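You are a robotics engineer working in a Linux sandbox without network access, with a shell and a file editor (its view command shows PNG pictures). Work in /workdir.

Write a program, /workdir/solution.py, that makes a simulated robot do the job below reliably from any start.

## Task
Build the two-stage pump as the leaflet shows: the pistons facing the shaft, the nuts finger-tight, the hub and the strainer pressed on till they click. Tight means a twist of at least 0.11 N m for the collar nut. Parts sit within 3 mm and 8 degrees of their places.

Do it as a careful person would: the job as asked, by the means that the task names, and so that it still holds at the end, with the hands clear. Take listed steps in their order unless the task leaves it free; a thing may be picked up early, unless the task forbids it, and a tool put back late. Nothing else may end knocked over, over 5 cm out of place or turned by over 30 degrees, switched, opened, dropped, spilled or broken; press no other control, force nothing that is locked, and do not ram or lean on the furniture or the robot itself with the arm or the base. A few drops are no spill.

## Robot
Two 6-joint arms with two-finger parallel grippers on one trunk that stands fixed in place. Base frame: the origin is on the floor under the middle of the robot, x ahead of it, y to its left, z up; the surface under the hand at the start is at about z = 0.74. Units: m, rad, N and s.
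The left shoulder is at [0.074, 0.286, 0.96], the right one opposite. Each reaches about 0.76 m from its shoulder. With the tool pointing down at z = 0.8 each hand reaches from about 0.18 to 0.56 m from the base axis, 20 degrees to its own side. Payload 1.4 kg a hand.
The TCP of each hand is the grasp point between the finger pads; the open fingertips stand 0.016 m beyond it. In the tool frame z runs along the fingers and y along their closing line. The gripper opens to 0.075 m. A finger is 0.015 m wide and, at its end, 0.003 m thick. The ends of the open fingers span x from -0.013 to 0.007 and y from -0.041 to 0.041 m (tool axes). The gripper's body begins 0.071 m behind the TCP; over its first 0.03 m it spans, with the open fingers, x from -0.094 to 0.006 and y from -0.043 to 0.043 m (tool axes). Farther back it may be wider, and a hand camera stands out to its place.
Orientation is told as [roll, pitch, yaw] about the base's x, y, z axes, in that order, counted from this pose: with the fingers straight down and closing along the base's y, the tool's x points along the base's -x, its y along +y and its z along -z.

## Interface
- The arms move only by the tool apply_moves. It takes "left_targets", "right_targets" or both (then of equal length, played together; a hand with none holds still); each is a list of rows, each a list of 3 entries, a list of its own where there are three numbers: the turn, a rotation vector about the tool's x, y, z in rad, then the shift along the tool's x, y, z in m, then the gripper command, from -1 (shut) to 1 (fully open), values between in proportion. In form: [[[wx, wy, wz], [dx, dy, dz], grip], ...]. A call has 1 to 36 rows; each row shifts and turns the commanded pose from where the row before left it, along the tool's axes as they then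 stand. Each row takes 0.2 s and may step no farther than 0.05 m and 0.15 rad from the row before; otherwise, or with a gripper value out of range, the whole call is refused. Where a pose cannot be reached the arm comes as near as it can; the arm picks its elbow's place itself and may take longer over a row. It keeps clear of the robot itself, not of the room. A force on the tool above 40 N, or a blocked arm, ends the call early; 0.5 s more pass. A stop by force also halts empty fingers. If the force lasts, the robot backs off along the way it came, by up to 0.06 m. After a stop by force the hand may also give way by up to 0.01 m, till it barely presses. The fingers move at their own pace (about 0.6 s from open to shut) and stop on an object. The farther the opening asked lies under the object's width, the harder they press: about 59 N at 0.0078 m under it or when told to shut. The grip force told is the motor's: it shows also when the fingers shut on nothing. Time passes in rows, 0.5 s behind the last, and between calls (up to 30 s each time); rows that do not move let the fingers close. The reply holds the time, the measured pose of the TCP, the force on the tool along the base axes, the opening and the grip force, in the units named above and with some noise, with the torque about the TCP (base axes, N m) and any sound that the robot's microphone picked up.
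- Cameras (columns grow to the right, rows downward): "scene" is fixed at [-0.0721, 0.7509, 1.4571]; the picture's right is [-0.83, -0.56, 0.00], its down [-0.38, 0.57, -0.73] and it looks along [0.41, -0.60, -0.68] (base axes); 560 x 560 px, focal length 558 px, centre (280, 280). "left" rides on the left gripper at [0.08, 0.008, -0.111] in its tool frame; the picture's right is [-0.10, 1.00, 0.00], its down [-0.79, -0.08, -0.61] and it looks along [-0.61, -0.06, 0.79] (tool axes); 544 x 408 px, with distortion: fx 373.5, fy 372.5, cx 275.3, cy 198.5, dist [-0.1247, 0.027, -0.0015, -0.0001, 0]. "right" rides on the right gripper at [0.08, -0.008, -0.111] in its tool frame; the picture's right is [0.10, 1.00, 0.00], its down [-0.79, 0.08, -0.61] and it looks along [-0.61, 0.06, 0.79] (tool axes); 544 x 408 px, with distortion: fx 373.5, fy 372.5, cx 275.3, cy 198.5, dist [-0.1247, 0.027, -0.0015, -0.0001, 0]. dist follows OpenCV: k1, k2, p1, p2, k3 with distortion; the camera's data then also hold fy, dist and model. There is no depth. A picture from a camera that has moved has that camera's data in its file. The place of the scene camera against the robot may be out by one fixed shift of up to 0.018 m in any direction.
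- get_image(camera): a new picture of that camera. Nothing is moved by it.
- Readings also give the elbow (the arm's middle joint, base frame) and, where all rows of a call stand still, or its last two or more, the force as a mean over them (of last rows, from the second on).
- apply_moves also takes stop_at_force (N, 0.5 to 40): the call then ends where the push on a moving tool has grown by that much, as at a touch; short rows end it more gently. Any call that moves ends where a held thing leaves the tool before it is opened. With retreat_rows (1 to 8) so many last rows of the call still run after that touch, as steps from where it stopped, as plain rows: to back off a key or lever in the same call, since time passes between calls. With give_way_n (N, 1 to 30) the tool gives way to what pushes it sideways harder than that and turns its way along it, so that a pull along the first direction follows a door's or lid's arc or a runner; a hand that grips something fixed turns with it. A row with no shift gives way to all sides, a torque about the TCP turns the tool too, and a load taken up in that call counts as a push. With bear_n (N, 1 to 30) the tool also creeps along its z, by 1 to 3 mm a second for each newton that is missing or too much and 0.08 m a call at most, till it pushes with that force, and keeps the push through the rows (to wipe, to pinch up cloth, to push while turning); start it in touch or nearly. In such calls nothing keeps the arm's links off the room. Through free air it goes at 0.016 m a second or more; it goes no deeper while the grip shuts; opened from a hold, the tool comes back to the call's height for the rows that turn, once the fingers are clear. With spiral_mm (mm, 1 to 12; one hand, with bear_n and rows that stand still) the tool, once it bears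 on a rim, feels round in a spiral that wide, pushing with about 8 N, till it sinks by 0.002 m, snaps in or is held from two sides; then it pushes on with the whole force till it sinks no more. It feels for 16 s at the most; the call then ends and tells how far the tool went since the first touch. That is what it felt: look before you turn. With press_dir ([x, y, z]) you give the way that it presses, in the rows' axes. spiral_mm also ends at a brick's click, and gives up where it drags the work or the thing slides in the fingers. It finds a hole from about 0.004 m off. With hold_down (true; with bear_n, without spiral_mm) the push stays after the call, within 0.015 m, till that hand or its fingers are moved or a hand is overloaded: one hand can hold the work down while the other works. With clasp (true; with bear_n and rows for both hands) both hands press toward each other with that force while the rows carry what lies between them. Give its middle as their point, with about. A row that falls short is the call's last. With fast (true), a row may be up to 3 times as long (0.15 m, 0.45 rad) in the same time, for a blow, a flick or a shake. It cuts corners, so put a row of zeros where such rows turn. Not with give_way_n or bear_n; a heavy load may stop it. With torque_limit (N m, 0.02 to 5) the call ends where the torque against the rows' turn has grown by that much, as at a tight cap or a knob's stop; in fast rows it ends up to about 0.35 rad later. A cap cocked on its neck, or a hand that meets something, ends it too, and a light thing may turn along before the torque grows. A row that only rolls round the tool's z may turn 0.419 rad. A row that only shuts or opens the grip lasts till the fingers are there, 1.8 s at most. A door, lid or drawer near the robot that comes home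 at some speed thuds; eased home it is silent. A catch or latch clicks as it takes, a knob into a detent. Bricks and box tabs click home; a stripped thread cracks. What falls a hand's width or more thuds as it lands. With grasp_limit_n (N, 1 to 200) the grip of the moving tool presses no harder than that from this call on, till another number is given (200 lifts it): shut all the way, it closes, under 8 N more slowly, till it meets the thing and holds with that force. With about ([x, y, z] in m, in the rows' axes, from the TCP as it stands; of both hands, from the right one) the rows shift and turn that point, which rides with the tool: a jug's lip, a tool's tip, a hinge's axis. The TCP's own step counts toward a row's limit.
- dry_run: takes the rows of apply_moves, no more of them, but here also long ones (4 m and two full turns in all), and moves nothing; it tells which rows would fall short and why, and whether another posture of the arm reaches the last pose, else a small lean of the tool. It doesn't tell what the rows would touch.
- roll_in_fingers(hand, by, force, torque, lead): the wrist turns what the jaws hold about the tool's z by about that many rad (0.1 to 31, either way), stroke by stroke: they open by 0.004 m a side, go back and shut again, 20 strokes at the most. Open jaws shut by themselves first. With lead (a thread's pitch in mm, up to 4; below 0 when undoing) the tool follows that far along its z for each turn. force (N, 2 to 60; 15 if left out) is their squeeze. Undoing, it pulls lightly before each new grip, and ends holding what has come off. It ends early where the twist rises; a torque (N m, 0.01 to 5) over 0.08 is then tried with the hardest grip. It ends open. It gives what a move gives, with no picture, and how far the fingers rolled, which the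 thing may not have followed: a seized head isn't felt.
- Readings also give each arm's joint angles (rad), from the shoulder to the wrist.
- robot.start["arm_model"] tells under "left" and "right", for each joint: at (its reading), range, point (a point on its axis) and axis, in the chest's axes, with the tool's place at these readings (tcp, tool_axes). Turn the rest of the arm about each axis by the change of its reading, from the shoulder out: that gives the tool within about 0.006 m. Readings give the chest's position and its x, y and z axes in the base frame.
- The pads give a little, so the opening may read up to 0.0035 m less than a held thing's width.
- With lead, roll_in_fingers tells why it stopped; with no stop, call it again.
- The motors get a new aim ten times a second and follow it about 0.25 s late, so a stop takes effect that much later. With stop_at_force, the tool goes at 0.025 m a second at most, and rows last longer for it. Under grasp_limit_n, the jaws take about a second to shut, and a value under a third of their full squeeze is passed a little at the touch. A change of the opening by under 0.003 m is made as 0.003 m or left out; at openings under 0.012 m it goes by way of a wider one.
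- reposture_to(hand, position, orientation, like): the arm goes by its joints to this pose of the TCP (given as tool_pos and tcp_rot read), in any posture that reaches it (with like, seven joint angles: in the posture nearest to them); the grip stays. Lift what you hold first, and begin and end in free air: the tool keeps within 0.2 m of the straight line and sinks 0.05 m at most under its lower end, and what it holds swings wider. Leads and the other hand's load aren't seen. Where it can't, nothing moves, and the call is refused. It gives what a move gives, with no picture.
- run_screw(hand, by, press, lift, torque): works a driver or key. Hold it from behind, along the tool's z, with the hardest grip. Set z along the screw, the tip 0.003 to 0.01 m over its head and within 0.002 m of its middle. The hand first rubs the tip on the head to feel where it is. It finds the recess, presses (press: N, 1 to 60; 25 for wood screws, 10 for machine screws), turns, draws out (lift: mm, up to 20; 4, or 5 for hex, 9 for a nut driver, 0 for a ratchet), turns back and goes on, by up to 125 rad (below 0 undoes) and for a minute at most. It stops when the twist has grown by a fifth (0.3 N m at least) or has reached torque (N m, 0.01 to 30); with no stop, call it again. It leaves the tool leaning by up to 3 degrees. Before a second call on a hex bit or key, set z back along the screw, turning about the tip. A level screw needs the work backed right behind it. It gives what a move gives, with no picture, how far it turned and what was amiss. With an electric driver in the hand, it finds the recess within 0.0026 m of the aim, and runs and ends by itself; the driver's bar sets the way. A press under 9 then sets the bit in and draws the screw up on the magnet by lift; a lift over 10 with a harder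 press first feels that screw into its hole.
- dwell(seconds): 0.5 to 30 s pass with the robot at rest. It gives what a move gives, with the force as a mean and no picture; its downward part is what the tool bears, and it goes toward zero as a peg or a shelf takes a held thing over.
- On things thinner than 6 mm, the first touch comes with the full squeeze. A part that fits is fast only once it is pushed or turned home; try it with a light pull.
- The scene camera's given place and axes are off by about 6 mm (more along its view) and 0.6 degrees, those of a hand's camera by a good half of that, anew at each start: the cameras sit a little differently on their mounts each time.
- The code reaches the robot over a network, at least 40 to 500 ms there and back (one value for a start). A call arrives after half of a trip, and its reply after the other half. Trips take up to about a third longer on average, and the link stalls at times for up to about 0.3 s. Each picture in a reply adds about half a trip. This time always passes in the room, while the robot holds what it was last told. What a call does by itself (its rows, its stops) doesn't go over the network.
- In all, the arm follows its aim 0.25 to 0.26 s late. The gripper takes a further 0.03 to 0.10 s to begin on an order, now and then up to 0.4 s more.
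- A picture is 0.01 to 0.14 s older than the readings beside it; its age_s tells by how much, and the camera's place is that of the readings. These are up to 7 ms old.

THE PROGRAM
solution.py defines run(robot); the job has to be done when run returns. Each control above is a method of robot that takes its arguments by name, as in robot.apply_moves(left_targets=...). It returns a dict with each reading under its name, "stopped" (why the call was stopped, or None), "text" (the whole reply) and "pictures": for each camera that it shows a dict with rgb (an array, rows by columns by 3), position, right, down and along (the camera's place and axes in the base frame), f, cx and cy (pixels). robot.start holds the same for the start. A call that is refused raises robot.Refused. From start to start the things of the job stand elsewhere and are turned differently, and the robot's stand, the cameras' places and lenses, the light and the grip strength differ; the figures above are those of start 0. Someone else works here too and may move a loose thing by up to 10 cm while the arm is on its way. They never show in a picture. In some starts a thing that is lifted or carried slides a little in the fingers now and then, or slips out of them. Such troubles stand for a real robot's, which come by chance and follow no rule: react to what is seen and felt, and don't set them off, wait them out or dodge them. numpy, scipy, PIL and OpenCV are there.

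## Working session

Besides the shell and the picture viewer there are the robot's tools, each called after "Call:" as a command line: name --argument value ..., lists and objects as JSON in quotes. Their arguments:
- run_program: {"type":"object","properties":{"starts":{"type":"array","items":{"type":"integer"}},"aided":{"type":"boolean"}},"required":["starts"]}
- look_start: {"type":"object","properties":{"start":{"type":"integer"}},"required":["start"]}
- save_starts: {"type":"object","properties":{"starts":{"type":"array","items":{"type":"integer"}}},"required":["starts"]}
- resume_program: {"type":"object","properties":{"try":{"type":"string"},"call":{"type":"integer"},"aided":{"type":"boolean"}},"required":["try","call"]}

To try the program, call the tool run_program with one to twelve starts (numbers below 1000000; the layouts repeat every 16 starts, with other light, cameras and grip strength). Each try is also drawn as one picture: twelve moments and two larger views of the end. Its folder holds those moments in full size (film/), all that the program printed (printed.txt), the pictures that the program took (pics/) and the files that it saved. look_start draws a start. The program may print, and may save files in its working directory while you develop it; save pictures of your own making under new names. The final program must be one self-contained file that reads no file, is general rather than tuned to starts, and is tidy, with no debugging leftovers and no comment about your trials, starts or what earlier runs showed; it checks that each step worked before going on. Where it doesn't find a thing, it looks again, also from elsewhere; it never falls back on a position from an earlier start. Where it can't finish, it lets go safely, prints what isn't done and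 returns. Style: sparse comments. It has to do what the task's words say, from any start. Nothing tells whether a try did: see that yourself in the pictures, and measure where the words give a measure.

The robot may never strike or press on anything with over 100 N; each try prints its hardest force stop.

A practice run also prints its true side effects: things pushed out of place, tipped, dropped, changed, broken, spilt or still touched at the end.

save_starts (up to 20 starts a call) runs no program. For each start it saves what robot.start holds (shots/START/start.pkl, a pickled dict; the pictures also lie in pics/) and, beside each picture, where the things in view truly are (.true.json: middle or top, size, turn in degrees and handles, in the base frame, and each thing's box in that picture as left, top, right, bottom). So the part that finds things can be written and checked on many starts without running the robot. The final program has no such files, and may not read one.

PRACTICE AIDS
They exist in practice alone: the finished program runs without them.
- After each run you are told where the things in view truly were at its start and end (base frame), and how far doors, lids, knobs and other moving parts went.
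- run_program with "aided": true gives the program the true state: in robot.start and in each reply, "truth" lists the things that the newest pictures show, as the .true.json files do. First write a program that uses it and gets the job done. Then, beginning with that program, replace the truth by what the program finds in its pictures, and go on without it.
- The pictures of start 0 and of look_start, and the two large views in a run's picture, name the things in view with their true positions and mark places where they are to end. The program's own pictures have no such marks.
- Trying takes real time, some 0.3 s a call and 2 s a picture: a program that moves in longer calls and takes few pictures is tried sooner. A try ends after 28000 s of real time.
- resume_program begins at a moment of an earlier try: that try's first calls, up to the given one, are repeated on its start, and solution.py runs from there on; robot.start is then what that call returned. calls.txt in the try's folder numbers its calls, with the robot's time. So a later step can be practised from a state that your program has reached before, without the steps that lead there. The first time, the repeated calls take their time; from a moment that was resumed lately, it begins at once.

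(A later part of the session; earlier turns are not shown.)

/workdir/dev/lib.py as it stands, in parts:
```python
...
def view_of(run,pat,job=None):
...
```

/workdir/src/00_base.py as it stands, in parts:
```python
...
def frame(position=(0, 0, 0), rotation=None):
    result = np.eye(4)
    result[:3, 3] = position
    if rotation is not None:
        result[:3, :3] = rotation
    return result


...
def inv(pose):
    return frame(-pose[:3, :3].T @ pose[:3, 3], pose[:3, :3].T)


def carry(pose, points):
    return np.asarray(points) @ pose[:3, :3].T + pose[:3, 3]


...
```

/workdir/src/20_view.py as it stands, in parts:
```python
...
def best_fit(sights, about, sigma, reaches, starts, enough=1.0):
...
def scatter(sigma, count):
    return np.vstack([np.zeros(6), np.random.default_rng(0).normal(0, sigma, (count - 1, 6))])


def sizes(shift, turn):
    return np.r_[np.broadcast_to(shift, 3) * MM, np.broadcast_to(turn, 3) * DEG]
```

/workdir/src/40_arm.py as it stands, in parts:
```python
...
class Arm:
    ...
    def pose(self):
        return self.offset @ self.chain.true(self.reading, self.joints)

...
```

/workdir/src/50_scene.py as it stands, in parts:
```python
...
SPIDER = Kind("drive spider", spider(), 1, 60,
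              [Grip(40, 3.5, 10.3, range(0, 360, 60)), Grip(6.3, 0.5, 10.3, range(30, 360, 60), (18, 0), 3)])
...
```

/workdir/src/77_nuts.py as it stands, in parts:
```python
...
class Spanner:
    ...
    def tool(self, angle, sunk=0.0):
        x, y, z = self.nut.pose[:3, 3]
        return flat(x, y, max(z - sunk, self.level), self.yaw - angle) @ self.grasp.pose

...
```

```bash
cd /workdir/dev && cat > t33.py <<'P'
from lib import *
for run,ns in (('021',(711,713,717)),('022_start0',(729,731,748,750,757))):
  for n in ns:
    v=view_of(run,'%04d*held*'%n); pose=v.rec['solids'][0][1]; y=v.tool[:3,1]; z=pose[:3,2]; x=np.cross(y,z); mid=carry(pose,SPIDER.shape.middle); res=[]
    for sy in (1,.96,.92,.88,.84):
      for sx in (1,1.04,1.08):
        for sz in (1,sx) if sx>1 else (1,):
          S=frame(mid,np.eye(3)+(sy-1)*np.outer(y,y)+(sx-1)*np.outer(x,x)+(sz-1)*np.outer(z,z))@frame(-mid)
          f=best_fit([(v,SPIDER.shape,S@pose,())],frame(mid),sizes(2.5,3),(5,3,2),scatter(sizes(1.5,2),5)); res.append((round(f.quality,2),sy,sx,sz,(carry(inv(v.tool),carry(f.move,mid))*1e3).round(1)))
    print(run,n,'op %.1f'%(v.opening*1e3),res[0],*sorted(res,key=lambda r:-r[0])[:3])
P
python t33.py | sed 's/np.float64//g; s/array//g'
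```

```text
021 711 op 34.8 ((0.32), 1, 1, 1, ([-1.3,  0. , 15.6])) ((0.54), 0.92, 1.04, 1.04, ([-1.9,  0.2, 16.8])) ((0.54), 0.92, 1.08, 1, ([-1.9,  0.2, 16.6])) ((0.53), 0.92, 1.04, 1, ([-1.6,  0.2, 16.1]))
021 713 op 34.8 ((0.4), 1, 1, 1, ([-1.9,  0.2, 16.4])) ((0.6), 0.92, 1.04, 1, ([-1.9,  0.2, 16.6])) ((0.6), 0.92, 1.08, 1, ([-2.2,  0.2, 17.1])) ((0.59), 0.92, 1.04, 1.04, ([-2.2,  0.2, 17.2]))
021 717 op 34.8 ((0.39), 1, 1, 1, ([-2.1,  0.2, 16.8])) ((0.6), 0.92, 1.08, 1, ([-2.2,  0.2, 17. ])) ((0.59), 0.92, 1.04, 1, ([-1.8,  0.2, 16.5])) ((0.59), 0.92, 1.04, 1.04, ([-2.1,  0.2, 17.1]))
022_start0 729 op 4.7 ((0.32), 1, 1, 1, ([-10.4,   2.1,  27.4])) ((0.5), 0.88, 1, 1, ([-9.5, -0.2, 25.7])) ((0.5), 0.88, 1.04, 1, ([-9.7, -0.2, 26. ])) ((0.49), 0.88, 1.08, 1, ([-9.9, -0.2, 26.2]))
022_start0 731 op 5.0 ((0.33), 1, 1, 1, ([-9.8,  1.9, 27.1])) ((0.52), 0.92, 1, 1, ([-10.7,  -0.2,  28.2])) ((0.51), 0.92, 1.04, 1, ([-10.9,  -0.2,  28.4])) ((0.5), 0.92, 1.08, 1, ([-11. ,  -0.2,  28.5]))
022_start0 748 op 35.3 ((0.4), 1, 1, 1, ([-3.5, -0.4, 20. ])) ((0.59), 0.92, 1.04, 1, ([-1.3, -0.3, 17.1])) ((0.59), 0.92, 1.04, 1.04, ([-1.7, -0.3, 17.7])) ((0.58), 0.92, 1.08, 1, ([-2. , -0.4, 18.1]))
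022_start0 750 op 35.3 ((0.33), 1, 1, 1, ([-2.4, -0.7, 18.8])) ((0.51), 0.92, 1.04, 1, ([-1.9, -0.3, 17.8])) ((0.5), 0.92, 1.04, 1.04, ([-2.2, -0.4, 18.3])) ((0.49), 0.92, 1, 1, ([-1.2, -0.3, 16.7]))
022_start0 757 op 35.3 ((0.35), 1, 1, 1, ([-2.3, -0.8, 18.7])) ((0.5), 0.92, 1.04, 1, ([-2. , -0.4, 18. ])) ((0.5), 0.92, 1.04, 1.04, ([-2.3, -0.4, 18.6])) ((0.49), 0.96, 1.08, 1, ([-4.2, -0.6, 21.2]))
```

```bash
cd /workdir && wc -l src/* dev/dbg.py mk && cat mk && cat src/00_base.py src/10_shape.py
```

```text
   100 src/00_base.py
   210 src/10_shape.py
   183 src/20_view.py
   114 src/25_parts.py
   124 src/30_chain.py
   251 src/40_arm.py
   208 src/50_scene.py
   192 src/55_detect.py
   215 src/60_plan.py
   234 src/70_survey.py
   269 src/75_handle.py
   108 src/77_nuts.py
   139 src/80_job.py
    86 dev/dbg.py
    20 mk
  2453 total
#!/bin/bash
# ./mk [dbg DRIVER] [-r RUN:TAG]   or   ./mk final
cd /workdir; python - "$@" <<'P'
import glob,sys,re,symtable,builtins,pickle
a=sys.argv[1:]; res=None
if '-r' in a:
    i=a.index('-r'); run,tag=a[i+1].split(':'); del a[i:i+2]
    d=glob.glob('/workdir/runs/%s*'%(run if '_' in run else '%03d_'%int(run)))[0]; res=f'{d}/state_{tag}.pkl'
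    print(d.split('/')[-1],[l for l in open(d+'/log.txt') if 'STATE %s '%tag in l])
final=a==['final']
parts=[open(f).read().strip('\n') for f in sorted(glob.glob('src/*.py'))+([] if final else ['dev/%s.py'%x for x in a])]
s='\n\n\n'.join(parts)+'\n'
s=''.join(l for l in s.splitlines(True) if not l.rstrip().endswith('#dbg')) if final else s+'RESUME=%r\n'%res
t=symtable.symtable(s,'s','exec'); g={x.get_name() for x in t.get_symbols() if x.is_assigned() or x.is_imported()}|set(dir(builtins))|({'CALLS'} if not final else set())
def walk(t):
    for x in t.get_symbols():
        if x.is_global() and x.get_name() not in g and not x.is_declared_global() and x.get_name()!='JOB': print('UNDEFINED',t.get_name(),x.get_name())
    for c in t.get_children(): walk(c)
walk(t); open('solution.py','w').write(s); print(s.count('\n'),'lines')
P
"""Assembles the two-stage pump of the leaflet with two arms and their hand cameras."""
import copy
import functools
import math

import cv2
import numpy as np
from scipy.ndimage import binary_erosion, maximum_filter1d
from scipy.spatial import ConvexHull
from scipy.spatial.transform import Rotation

MM = 1e-3
DEG = math.pi / 180
X, Y, Z = np.eye(3)
TABLE = 0.74


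class Trouble(Exception):
    """Something went wrong in a step that may be tried again."""


class Failure(Exception):
    """The job can't go on."""


# ---------------------------------------------------------------- rigid frames

def rot(vector):
    return cv2.Rodrigues(np.array(vector, float))[0]


def rotvec(matrix):
    return Rotation.from_matrix(matrix[:3, :3]).as_rotvec()


def frame(position=(0, 0, 0), rotation=None):
    result = np.eye(4)
    result[:3, 3] = position
    if rotation is not None:
        result[:3, :3] = rotation
    return result


def flat(x=0.0, y=0.0, z=0.0, yaw=0.0):
    return frame((x, y, z), rot(Z * yaw))


def twist(vector):
    return frame(vector[:3], rot(vector[3:]))


def untwist(pose):
    return np.r_[pose[:3, 3], rotvec(pose)]


def inv(pose):
    return frame(-pose[:3, :3].T @ pose[:3, 3], pose[:3, :3].T)


def carry(pose, points):
    return np.asarray(points) @ pose[:3, :3].T + pose[:3, 3]


def shifted(pose, vector):
    return frame(pose[:3, 3] + vector, pose[:3, :3])


def turned(pose, vector, about=None):
    about = pose[:3, 3] if about is None else about
    return frame(about, rot(vector)) @ frame(-about) @ pose


def yaw_of(pose):
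    return math.atan2(pose[1, 0], pose[0, 0])


def tilt_of(pose):
    return math.acos(np.clip(pose[2, 2], -1, 1))


def wrap(angle, period=2 * math.pi):
    return (angle + period / 2) % period - period / 2


def norm(vector):
    return np.linalg.norm(vector, axis=-1)


def unit(vector):
    return vector / np.maximum(norm(vector)[..., None], 1e-12)


def turns(step):
    return np.arange(0, 360, step) * DEG


def polar(radius, angle):
    return np.stack([radius * np.cos(angle), radius * np.sin(angle)], -1)


# ---------------------------------------------------------------- solid models (drawn in mm)

def circle(radius, at=(0, 0)):
    return polar(radius, np.arange(48) * math.pi / 24) + at


def box(x0, x1, y0, y1):
    return np.array([[x0, y0], [x1, y0], [x1, y1], [x0, y1]], float)


def hexagon(across, at=(0, 0), turn=0.0):
    return polar(across / math.sqrt(3), turn + np.arange(6) * math.pi / 3) + at


def around(*outlines):
    points = np.vstack(outlines)
    return points[ConvexHull(points).vertices]


def spun(outline, angle):
    return np.asarray(outline, float) @ rot(Z * angle)[:2, :2].T


class Prism:
    def __init__(self, outline, z0, z1, colour=None, cut=False, pose=None, rims=(1, 1), sides=1):
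        self.outline, self.z0, self.z1 = np.asarray(outline, float), z0, z1
        self.colour, self.cut, self.rims, self.sides = colour, cut, rims, sides
        self.pose = np.eye(4) if pose is None else pose
        self.origin = self.outline.min(0) - 1
        self.mask = np.zeros(tuple((np.ptp(self.outline, axis=0) * 5 + 11).astype(int))[::-1], np.uint8)
        cv2.fillPoly(self.mask, [np.round((self.outline - self.origin) * 80).astype(np.int32)], 1, shift=4)

    def corners(self):
        return carry(self.pose, np.vstack([np.c_[self.outline, np.full(len(self.outline), z)]
                                           for z in (self.z0, self.z1)]))

    def holds(self, points):
        local = carry(inv(self.pose), points)
        cell = np.clip(np.round((local[:, :2] - self.origin) * 5), 0, np.array(self.mask.shape[::-1]) - 1).astype(int)
        return (self.mask[cell[:, 1], cell[:, 0]] > 0) & (local[:, 2] > self.z0) & (local[:, 2] < self.z1)

    def edges(self, step):
        """Rows of point, tangent, two face normals, weight and the smoothness of the side there."""
        ring = np.c_[self.outline, np.zeros(len(self.outline))]
        legs = np.roll(ring, -1, 0) - ring
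        out = np.cross(unit(legs), Z)
        stations = np.r_[0, np.cumsum(norm(legs))]
        count = max(16, int(stations[-1] / step))
        along = (np.arange(count) + 0.5) * stations[-1] / count
        leg = np.searchsorted(stations, along) - 1
        points = ring[leg] + unit(legs)[leg] * (along - stations[leg])[:, None]
        rows = []
        for z, up, weight in zip((self.z0, self.z1), (-Z, Z), self.rims):
            rows.append(np.c_[points + Z * z, unit(legs)[leg], out[leg], np.tile(np.r_[up, weight, 0], (count, 1))])
        before = np.roll(out, 1, 0)
        smooth = (before * out).sum(1) > 0.9
        levels = max(1, int((self.z1 - self.z0) / step))
        for z in self.z0 + (np.arange(levels) + 0.5) * (self.z1 - self.z0) / levels:
            rows.append(np.c_[ring + Z * z, np.tile(Z, (len(ring), 1)), before, out,
                              np.full(len(ring), self.sides), smooth])
        rows = np.vstack(rows)
        rows[:, :3] = carry(self.pose, rows[:, :3])
        rows[:, 3:12] = (rows[:, 3:12].reshape(-1, 3) @ self.pose[:3, :3].T).reshape(-1, 9)
        return rows

    def faces(self, step):
        """Rows of point and normal on both ends and, if the prism is round, on its side."""
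        low, high = self.outline.min(0), self.outline.max(0)
        grid = np.mgrid[low[0]:high[0]:step, low[1]:high[1]:step].reshape(2, -1).T + step / 3
        grid = grid[np.all([self.holds(carry(self.pose, np.c_[grid + side, np.full(len(grid), self.z1 - 0.05)]))
                            for side in polar(0.8, np.arange(4) * math.pi / 2)], 0)]
        rows = [np.c_[grid, np.tile(np.r_[z, up], (len(grid), 1))] for z, up in ((self.z0, -Z), (self.z1, Z))]
        if len(self.outline) == 48:
            ring = self.outline[::2]
            rows += [np.c_[ring, np.full(24, z), unit(ring - ring.mean(0)), np.zeros(24)]
                     for z in np.arange(self.z0 + step, self.z1 - step / 2, step)]
        rows = np.vstack(rows)
        return np.c_[carry(self.pose, rows[:, :3]), rows[:, 3:] @ self.pose[:3, :3].T]


class Wedge:
    """The convex hull of some points."""
    colour, cut = None, False

    def __init__(self, points, weight=1):
        self.hull, self.weight = ConvexHull(np.array(points, float)), weight

    def corners(self):
        return self.hull.points

    def holds(self, points):
        return (points @ self.hull.equations[:, :3].T + self.hull.equations[:, 3] < 0).all(1)

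    def edges(self, step):
        rows, normals = [], self.hull.equations[:, :3]
        for face, others in enumerate(self.hull.neighbors):
            for k, other in enumerate(others):
                if other > face and normals[face] @ normals[other] < 0.94:
                    a, b = self.hull.points[np.delete(self.hull.simplices[face], k)]
                    count = int(norm(b - a) / step) + 1
                    rows += [np.r_[a + (b - a) * (i + 0.5) / count, unit(b - a), normals[face], normals[other],
                                   self.weight, 0] for i in range(count)]
        return np.array(rows)


def hole(outline, z0, z1, **options):
    return Prism(outline, z0, z1, cut=True, **options)


class Shape:
    """A solid made of pieces added and cut in turn, with the edges and colours that a camera sees of it."""

    def __init__(self, pieces, step=1.5, cell=0.6):
        self.pieces, self.cell = pieces, cell * MM
        corners = np.vstack([piece.corners() for piece in pieces if not piece.cut])
        self.low, self.high = corners.min(0) * MM, corners.max(0) * MM
        self.middle, self.radius = (self.low + self.high) / 2, norm(self.high - self.low) / 2
        hull = ConvexHull(corners * MM)
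        self.hull, self.bounds = hull.points[hull.vertices], np.unique(hull.equations.round(5), axis=0)
        self.voxels = self._voxels(cell)
        self._edges(step)
        self._colours(step)

    def _piece_at(self, points):
        which = np.full(len(points), -1)
        for index, piece in enumerate(self.pieces):
            which[piece.holds(points)] = -1 if piece.cut else index
        return which

    def _voxels(self, cell):
        size = np.ceil((self.high - self.low) / self.cell).astype(int) + 2
        voxels = np.zeros(size, bool)
        for piece in self.pieces:
            span = (piece.corners() * MM - self.low) / self.cell + 1
            first, last = np.maximum(span.min(0).astype(int), 1), np.minimum(span.max(0).astype(int) + 1, size - 1)
            part = tuple(slice(a, b) for a, b in zip(first, last))
            centres = (np.mgrid[part].reshape(3, -1).T - 0.5) * cell + self.low / MM
            voxels[part][piece.holds(centres).reshape(last - first)] = not piece.cut
        return voxels

    def _edges(self, step):
        rows = np.vstack([piece.edges(step) for piece in self.pieces])
        rows = rows[rows[:, 12] > 0]
        smooth = rows[:, 13] > 0
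        first = unit(rows[:, 6:9] + rows[:, 9:12])
        second = np.cross(rows[:, 3:6], first)
        sides = np.array([first, second, -first, -second])
        filled = np.array([self._piece_at(rows[:, :3] + 0.45 * side) for side in sides])
        paint = np.array([str(piece.colour) for piece in self.pieces] + ["air"])[filled]
        count = (filled >= 0).sum(0)
        two_tone = (count == 2) & np.array([len(set(column)) > 2 for column in paint.T])
        keep = np.where(smooth, (filled[0] >= 0) != (filled[2] >= 0), (count % 2 == 1) | two_tone)
        rows, away = rows[keep], unit(((filled < 0)[..., None] * sides).sum(0))[keep]
        self.points, self.tangents, self.weights = rows[:, :3] * MM, rows[:, 3:6], rows[:, 12]
        self.normals, self.smooth = rows[:, 6:12].reshape(-1, 2, 3), smooth[keep]
        self.away = np.where(self.smooth[:, None], first[keep] * np.where(filled[0, keep] < 0, 1, -1)[:, None], away)

    def _colours(self, step):
        spots = [np.zeros((0, 8))]
        for index, piece in enumerate(self.pieces):
            if piece.colour:
                rows = piece.faces(1.6 * step)
                inner = np.all([self._piece_at(rows[:, :3] - rows[:, 3:] * (0.2 + np.abs(rows[:, 3:] @ side) * 0.8)[:, None]
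                                               + 0.8 * side) == index for side in (X, Y, -X, -Y)], 0)
                rows = rows[inner & (self._piece_at(rows[:, :3] + 0.3 * rows[:, 3:]) < 0)]
                spots.append(np.c_[rows, np.tile([index, piece.colour], (len(rows), 1))])
        spots = np.vstack(spots)
        self.spots, self.spot_normals = spots[:, :3] * MM, spots[:, 3:6]
        self.patches, self.colours = spots[:, 6:].astype(int).T

    def true_colours(self, eye, up):
        """Indices of the spots that are seen from the eye and don't mirror the ground."""
        rays = unit(eye - self.spots)
        facing = (rays * self.spot_normals).sum(1)
        index = np.flatnonzero((facing > 0.25) & ((2 * facing[:, None] * self.spot_normals - rays) @ up > 0.1))
        return index[~self.hides(self.spots[index] + self.spot_normals[index] * 2 * self.cell, eye)]

    def skin(self, step):
        """Points all over the surface, about `step` mm apart."""
        cells = np.argwhere(self.voxels & ~binary_erosion(self.voxels))
        points = np.vstack([self.points, (cells - 0.5) * self.cell + self.low])
        boxes = ((points - self.low) / (step * MM)).astype(int) @ [1, 1000, 1000000]
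        return points[np.unique(boxes, return_index=True)[1]]

    def holds(self, points):
        cell = np.clip((points - self.low) / self.cell + 1, 0, np.array(self.voxels.shape) - 1).astype(np.int32)
        return self.voxels[cell[..., 0], cell[..., 1], cell[..., 2]]

    def envelops(self, points):
        return (points @ self.bounds[:, :3].T + self.bounds[:, 3] < -MM).all(1)

    def hides(self, points, eye):
        rays = eye - points
        rays = np.where(np.abs(rays) < 1e-9, 1e-9, rays)
        near, far = (self.low - points) / rays, (self.high - points) / rays
        enter, leave = np.maximum(np.minimum(near, far).max(1), 0), np.minimum(np.maximum(near, far).min(1), 1)
        hit = enter < leave
        if hit.any():
            count = int(min(70, ((leave - enter) * norm(rays))[hit].max() / self.cell / 1.5)) + 2
            steps = enter[hit, None] + (leave - enter)[hit, None] * np.linspace(0, 1, count) ** 1.3
            hit[hit] = self.holds(points[hit, None] + rays[hit, None] * steps[..., None]).any(1)
        return hit

    def outline(self, eye):
        """Indices of the edge samples that can be seen from the eye."""
        facing = np.einsum("ijk,ik->ij", self.normals, eye - self.points)
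        index = np.flatnonzero(~self.smooth | (facing[:, 0] * facing[:, 1] < 0))
        return index[~self.hides(self.points[index] + self.away[index] * self.cell * 1.2, eye)]
```

```bash
cd /workdir && cat src/20_view.py src/25_parts.py
```

```text
# ---------------------------------------------------------------- pictures and model fitting

class View:
    """A picture with the pose of its camera; `blocked` marks the pixels that show the fingers."""

    def __init__(self, picture):
        self.rgb = picture["rgb"][:290]
        axes = np.array([picture["right"], picture["down"], picture["along"]], float).T
        self.told = frame(picture["position"], Rotation.from_matrix(axes).as_matrix())
        self.pose = self.told
        self.focal = np.array([picture["f"], picture.get("fy", picture["f"])])
        self.centre = np.array([picture["cx"], picture["cy"]])
        self.dist = np.array(picture.get("dist", np.zeros(5)), float)
        self.blocked = np.zeros(self.rgb.shape[:2], bool)
        self._slopes = self._tints = None

    def shrunk(self, scale):
        small = copy.copy(self)
        small.rgb = cv2.resize(self.rgb, None, fx=scale, fy=scale, interpolation=cv2.INTER_AREA)
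        small.blocked = cv2.resize(self.blocked.astype(np.uint8), small.rgb.shape[1::-1]) > 0
        small.focal, small.centre = self.focal * scale, (self.centre + 0.5) * scale - 0.5
        small._slopes = small._tints = None
        return small

    @property
    def slopes(self):
        if self._slopes is None:
            tone = cv2.GaussianBlur(np.sqrt(self.rgb.astype(np.float32) + 10) * 16, (0, 0), 0.6)
            self._slopes = [cv2.Scharr(tone, cv2.CV_32F, *order, scale=1 / 32) for order in ((1, 0), (0, 1))]
        return self._slopes

    @property
    def tints(self):
        """How WARM and how GREY each pixel is; the green mat is neither."""
        if self._tints is None:
            red, green, blue = np.moveaxis(cv2.GaussianBlur(self.rgb.astype(np.float32), (0, 0), 0.7), 2, 0)
            total = red + green + blue + 40
            warm = np.clip(((red - blue) / total - 0.06) / 0.07, 0, 1)
            mat = np.clip(((green - red) / total - 0.02) / 0.05, 0, 1)
            self._tints = np.array([warm, 1 - np.maximum(warm, mat)])
        return self._tints

    def layers(self):
        """How much of an edge lies near each pixel, for eight directions of its normal; then WARM and GREY."""
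        gx, gy = self.slopes
        xx, xy, yy = (cv2.transform(product, np.full((1, 3), 1 / 3)) for product in (gx * gx, gx * gy, gy * gy))
        edges = []
        for cos, sin in polar(1.0, np.arange(8) * math.pi / 8).tolist():
            across = xx * cos ** 2 + xy * (2 * cos * sin) + yy * sin ** 2
            edge = cv2.dilate((across / (xx + yy + 1e-6)) ** 3 * across / (across + 36), np.ones((3, 3)))
            edges.append(cv2.GaussianBlur(edge, (0, 0), 0.9))
        return np.concatenate([np.array(edges) - 0.5 * np.roll(edges, 4, 0), self.tints]) * ~self.blocked

    def pixels(self, points):
        local = (points - self.pose[:3, 3]) @ self.pose[:3, :3]
        x, y = np.moveaxis(np.clip(local[..., :2] / np.maximum(local[..., 2:], 1e-3), -1.3, 1.3), -1, 0)
        k1, k2, p1, p2, k3 = self.dist
        r2 = x * x + y * y
        gain = 1 + r2 * (k1 + r2 * (k2 + r2 * k3))
        return np.stack([x * gain + 2 * p1 * x * y + p2 * (r2 + 2 * x * x),
                         y * gain + p1 * (r2 + 2 * y * y) + 2 * p2 * x * y], -1) * self.focal + self.centre

    def on_level(self, pixels, height):
        matrix = np.array([[self.focal[0], 0, self.centre[0]], [0, self.focal[1], self.centre[1]], [0, 0, 1]])
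        plain = cv2.undistortPoints(np.array(pixels, float).reshape(-1, 1, 2), matrix, self.dist)[:, 0]
        rays = np.c_[plain, np.ones(len(plain))] @ self.pose[:3, :3].T
        return self.pose[:3, 3] + rays * ((height - self.pose[2, 3]) / np.minimum(rays[:, 2], -1e-3))[:, None]

    def normals(self, points, tangents):
        """The pixels of edge samples, their normals in the picture and their lengths in pixels to the metre."""
        pixels = self.pixels(points)
        along = (self.pixels(points + tangents * 1e-4) - pixels) * 1e4
        return pixels, unit(along)[..., ::-1] * [1, -1], norm(along)

    def shows(self, pixels, margin=3):
        size = np.array(self.rgb.shape[1::-1])
        cell = np.clip(np.round(pixels), 0, size - 1).astype(int)
        return ((pixels > margin) & (pixels < size - 1 - margin)).all(-1) & ~self.blocked[cell[..., 1], cell[..., 0]]

    def clear(self, points, others):
        """Which of the points are in the picture and hidden by none of the (shape, pose) pairs."""
        seen = self.shows(self.pixels(points))
        for shape, pose in others:
            if seen.any():
                back = inv(pose)
                seen[seen] = ~shape.hides(carry(back, points[seen]), carry(back, self.pose[:3, 3]))
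        return seen

    def edges(self, shape, pose, others=()):
        """Visible edge samples of a shape: their indices, places, pixels, normals in the picture and weights."""
        index = shape.outline(carry(inv(pose), self.pose[:3, 3]))
        index = index[self.clear(carry(pose, shape.points[index] + shape.away[index] * 1.3 * MM), others)]
        points = carry(pose, shape.points[index])
        pixels, normals, length = self.normals(points, shape.tangents[index] @ pose[:3, :3].T)
        length = np.minimum(length * norm(points - self.pose[:3, 3]) / self.focal[0], 1)
        return index, points, pixels, normals, shape.weights[index] * length

    def crossings(self, pixels, normals, reach):
        """Offsets and strengths of the picture's edges that lie across each normal."""
        offsets = np.arange(-reach - 0.5, reach + 0.6, 0.5)
        grid = (pixels[:, None] + normals[:, None] * offsets[:, None]).astype(np.float32)
        gx, gy = (cv2.remap(slope, grid, None, cv2.INTER_LINEAR) for slope in self.slopes)
        across = ((gx * normals[:, :1, None] + gy * normals[:, 1:, None]) ** 2).mean(2)
        power = np.sqrt(across)
        left, middle, right = power[:, :-2], power[:, 1:-1], power[:, 2:]
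        aligned = (across / ((gx ** 2 + gy ** 2).mean(2) + 1e-6))[:, 1:-1] ** 2
        strength = (middle > left) & (middle >= right) & self.shows(grid[:, 1:-1], 1)
        strength = strength * aligned * middle ** 2 / (middle ** 2 + 5.0 ** 2)
        return offsets[1:-1] + 0.25 * (left - right) / np.minimum(left - 2 * middle + right, -1e-6), strength


class Fit:
    """The pose at which some shapes lie on the edges of the pictures.

    Each sight is (view, shape, pose, others). All poses are moved alike: by `move`, a twist in the frame `about`
    whose expected size is `sigma`.
    """

    def __init__(self, sights, about, sigma, reaches=(6, 3, 2), start=None):
        sigma = np.maximum(sigma, 1e-7)
        prior = np.diag(sigma ** -2.0)
        state = np.zeros(6) if start is None else np.array(start, float)
        self.quality, self.weakest, self.count, self.info = 0.0, 0.0, 0.0, np.zeros((6, 6))
        for reach in reaches:
            rows = [row for row in (self._rows(sight, about, state, reach) for sight in sights) if row]
            if not rows:
                break
            jacobian, offsets, strength, weight, normals = (np.concatenate(column) for column in zip(*rows))
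            step = np.zeros(6)
            for blur in np.geomspace(reach * 0.55, max(0.6, reach * 0.2), 7):
                pull = strength * np.exp(-0.5 * ((offsets - (jacobian @ step)[:, None]) / blur) ** 2)
                total = pull.sum(1)
                aim = (pull * offsets).sum(1) / (total + 1e-9)
                trust = weight * total / (total + 0.25) / (1.5 + blur) ** 2
                self.info = jacobian.T @ (jacobian * trust[:, None])
                step = np.linalg.solve(self.info + prior, jacobian.T @ (trust * aim) - prior @ state)
            state = state + step
            match = (strength * np.exp(-0.5 * (offsets - (jacobian @ step)[:, None]) ** 2 / 0.9 ** 2)).max(1)
            self.count = weight.sum()
            self.quality = (weight * match).sum() / (self.count + 5)
            shares = weight * (polar(1.0, np.arange(6) * math.pi / 6) @ normals.T) ** 4
            self.weakest = (shares @ match / (shares.sum(1) + 2)).min()
        self.state = state
        self.spread = np.sqrt(np.diag(np.linalg.inv(self.info + prior)))
        self.move = about @ twist(state) @ inv(about)

    @staticmethod
    def _rows(sight, about, state, reach):
        view, shape, pose, others = sight
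        moved = about @ twist(state)
        move = moved @ inv(about)
        _, points, pixels, normals, weight = view.edges(shape, move @ pose, others)
        if len(points) == 0:
            return None
        axes = about[:3, :3].T
        nudges = [np.broadcast_to(axis, points.shape) for axis in axes]
        nudges += [np.cross(axis, points - moved[:3, 3]) for axis in axes]
        jacobian = np.stack([((view.pixels(points + 1e-5 * nudge) - pixels) * normals).sum(1) * 1e5
                             for nudge in nudges], 1)
        return (jacobian, *view.crossings(pixels, normals, reach), weight, normals)


def layer_of(normals):
    return np.round(np.arctan2(normals[..., 1], normals[..., 0]) * 8 / math.pi).astype(int) % 8


def best_fit(sights, about, sigma, reaches, starts, enough=1.0):
    best = None
    for start in starts:
        fit = Fit(sights, about, sigma, reaches, start)
        if best is None or fit.quality > best.quality:
            best = fit
        if best.quality > enough:
            break
    return best


def scatter(sigma, count):
    return np.vstack([np.zeros(6), np.random.default_rng(0).normal(0, sigma, (count - 1, 6))])


def sizes(shift, turn):
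    return np.r_[np.broadcast_to(shift, 3) * MM, np.broadcast_to(turn, 3) * DEG]
# ---------------------------------------------------------------- the parts and the hand (mm)

WARM, GREY = 8, 9
STUDS = [90 * DEG, 210 * DEG, 330 * DEG]
STUD_RING = 47


def rod(radius, z0, z1, chamfer, colour=None, **options):
    return [Prism(circle(radius), z0, z1 - chamfer, **options),
            Prism(circle(radius - chamfer), z1 - chamfer - 0.1, z1, colour, rims=(0, 1), sides=0)]


def gear():
    flank = [(10.5, 2.3), (15, 1.7), (17.6, 0.8)]
    tooth = [(radius, -width) for radius, width in flank] + flank[::-1]
    teeth = np.vstack([spun(tooth, k * math.pi / 5) for k in range(10)])
    return [Prism(circle(5.9), 0, 11, rims=(0.5, 0)), Prism(teeth, 9.7, 23.4, GREY, rims=(0.5, 1), sides=0.4)]


def ridge(angle, radii, levels):
    """A radial jaw or leg; each level is its height and its half widths at the two radii."""
    points = [(radius, side * width, z) for z, *widths in levels for radius, width in zip(radii, widths)
              for side in (1, -1)]
    return Wedge(np.array(points) @ rot(Z * angle).T)


def housing():
    pieces = [Prism(box(-85, 85, -100, 100), 0, 10, GREY, rims=(0.4, 1)),
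              Prism(box(-112, -80, -29.5, 29.5), 0, 10, GREY, rims=(0.4, 1)),
              Prism(around(circle(62), circle(19.2, (-87.6, 0))), 9, 45.8, GREY, rims=(0, 1)),
              hole(circle(7.2, (-88, 0)), 20, 45.8, rims=(0, 1))]
    for centre in ((0, 0), (0, -30)):
        pieces += [hole(circle(18.3, centre), 31.7, 45.8, rims=(0.5, 1)), hole(circle(6.4, centre), 15, 31.7, rims=(0, 1))]
    pieces += [Prism(circle(3.5, polar(STUD_RING, angle)), 30, 95.2) for angle in STUDS]
    for side in (1, -1):
        pieces += [Prism(circle(6.5, (74.1 * side, y)), 9, 12.6, rims=(0, 0.5), sides=0) for y in (89.1, -89.1)]
        pieces.append(Prism(box(-12.3, 12.3, *sorted([50 * side, 84 * side])), 9, 26.5, rims=(0, 1)))
    return pieces


def shaft():
    return gear() + [Prism(circle(11.3), 20, 41.6), Prism(circle(9.6, (1.5, 0)), 35, 55.3),
                     Prism(circle(7.45), 50, 87.6, GREY)] + rod(6, 80, 100, 1.5, GREY)


def port_plate():
    pieces = [Prism(circle(58), 0, 7, GREY, rims=(0.5, 1)), Prism(circle(18.4), 7, 17.6, WARM),
              hole(circle(11.8), 0, 17.6, rims=(0.5, 1)), hole(circle(6.45, (0, -30)), 0, 7, rims=(0.5, 1))]
    for angle in STUDS:
        pieces += [hole(circle(4.45, polar(STUD_RING, angle)), 0, 7, rims=(0.5, 1)),
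                   Prism(circle(1.7, polar(37, angle)), 7, 12.5, rims=(0.3, 0.3), sides=0.3)]
    return pieces


def plate_holes():
    return [Prism(circle(6.45, (0, -30)), 5, 7, rims=(0, 1), sides=0)] + [
        Prism(circle(4.45, polar(STUD_RING, angle)), 5, 7, rims=(0, 1), sides=0) for angle in STUDS]


def bearing(outer, seal, race, bore, height, colour):
    return [Prism(circle(outer), 0, height, GREY, rims=(0.5, 1)),
            Prism(circle(seal), height - 1, height, colour, rims=(0, 1), sides=0),
            Prism(circle(race), height - 1, height, rims=(0, 1), sides=0), hole(circle(bore), 0, height, rims=(0.3, 1))]


def piston():
    across = rot(Y * math.pi / 2)
    return [Prism(box(-15, 12, -12, 12), 0, 25.7, GREY),
            Prism(circle(6), -24.7, -14.5, pose=frame((0, 0, 17), across), rims=(1, 0.3)),
            Prism(hexagon(12), 11.5, 14.4, pose=frame((0, 0, 14.4), across), rims=(0.6, 1)),
            hole(circle(4.4), 0, 25.7), hole(circle(2.4, (-10, 0)), 0, 25.7)]


def carrier():
    ends = [polar(STUD_RING, angle) for angle in STUDS]
    return [Prism(around(*[circle(12.6, end) for end in ends]), 0, 7.4, WARM, rims=(0.7, 1)),
            Prism(circle(21.4), 7.4, 19, WARM, rims=(0.5, 1)), hole(circle(17.85), 7.5, 19, rims=(0.4, 1)),
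            hole(circle(10.5), 0, 7.5, rims=(1, 0.5))] + [hole(circle(4.45, end), 0, 7.4) for end in ends]


def nut():
    return [Prism(circle(9), 0, 1.6, WARM), Prism(hexagon(13.2, turn=30 * DEG), 1.6, 16, WARM, rims=(0.3, 1), sides=0.6),
            hole(circle(4.1), 0, 16)]


def hub():
    jaws = [ridge(k * 120 * DEG, (11, 19.7), [(12.5, 3.5, 6), (22.5, 3.5, 6), (25, 1.9, 3.4)]) for k in range(3)]
    return [Prism(circle(20), 0, 13, GREY, rims=(0.6, 1)), hole(circle(6.2), 0, 13)] + jaws


def spider():
    levels = [(0, 1, 2.1), (1.8, 1.9, 3.3), (9.2, 1.9, 3.3), (11, 1, 2.1)]
    return [Prism(circle(10.3), 0, 10.3, WARM, rims=(0.5, 1))] + [
        ridge((30 + k * 60) * DEG, (9.3, 20), levels) for k in range(6)]


def strainer():
    return [Prism(circle(7), 0, 15, GREY), Prism(circle(18), 13.2, 16.1), Prism(circle(17.1), 16, 50, GREY),
            Prism(circle(18), 49.3, 52, GREY)]


def gear_board():
    corners = [circle(8, (x, y)) for x in (-97, 97) for y in (-27, 27)]
    return [Prism(around(*corners), 0, 20, GREY, rims=(0.5, 1))] + [hole(circle(6.3, (x, 0)), 0, 20, rims=(0, 1))
                                                                    for x in (-70, 0, 70)]


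def finger(side):
    """A finger, with y counted from its inner face."""
    def level(z, front, back, inner, outer, outer_back):
        return [(front, side * inner, z), (front, side * outer, z), (back, side * inner, z), (back, side * outer_back, z)]

    knee = level(-11.9, 6.1, -29, 0.8, 7.65, 3.8)
    return [Wedge(level(14.5, 6.2, -5.6, 0, 2.9, 2.9) + knee), Wedge(knee + level(-50, 7.4, -62.9, 4.05, 22, 7))]
```

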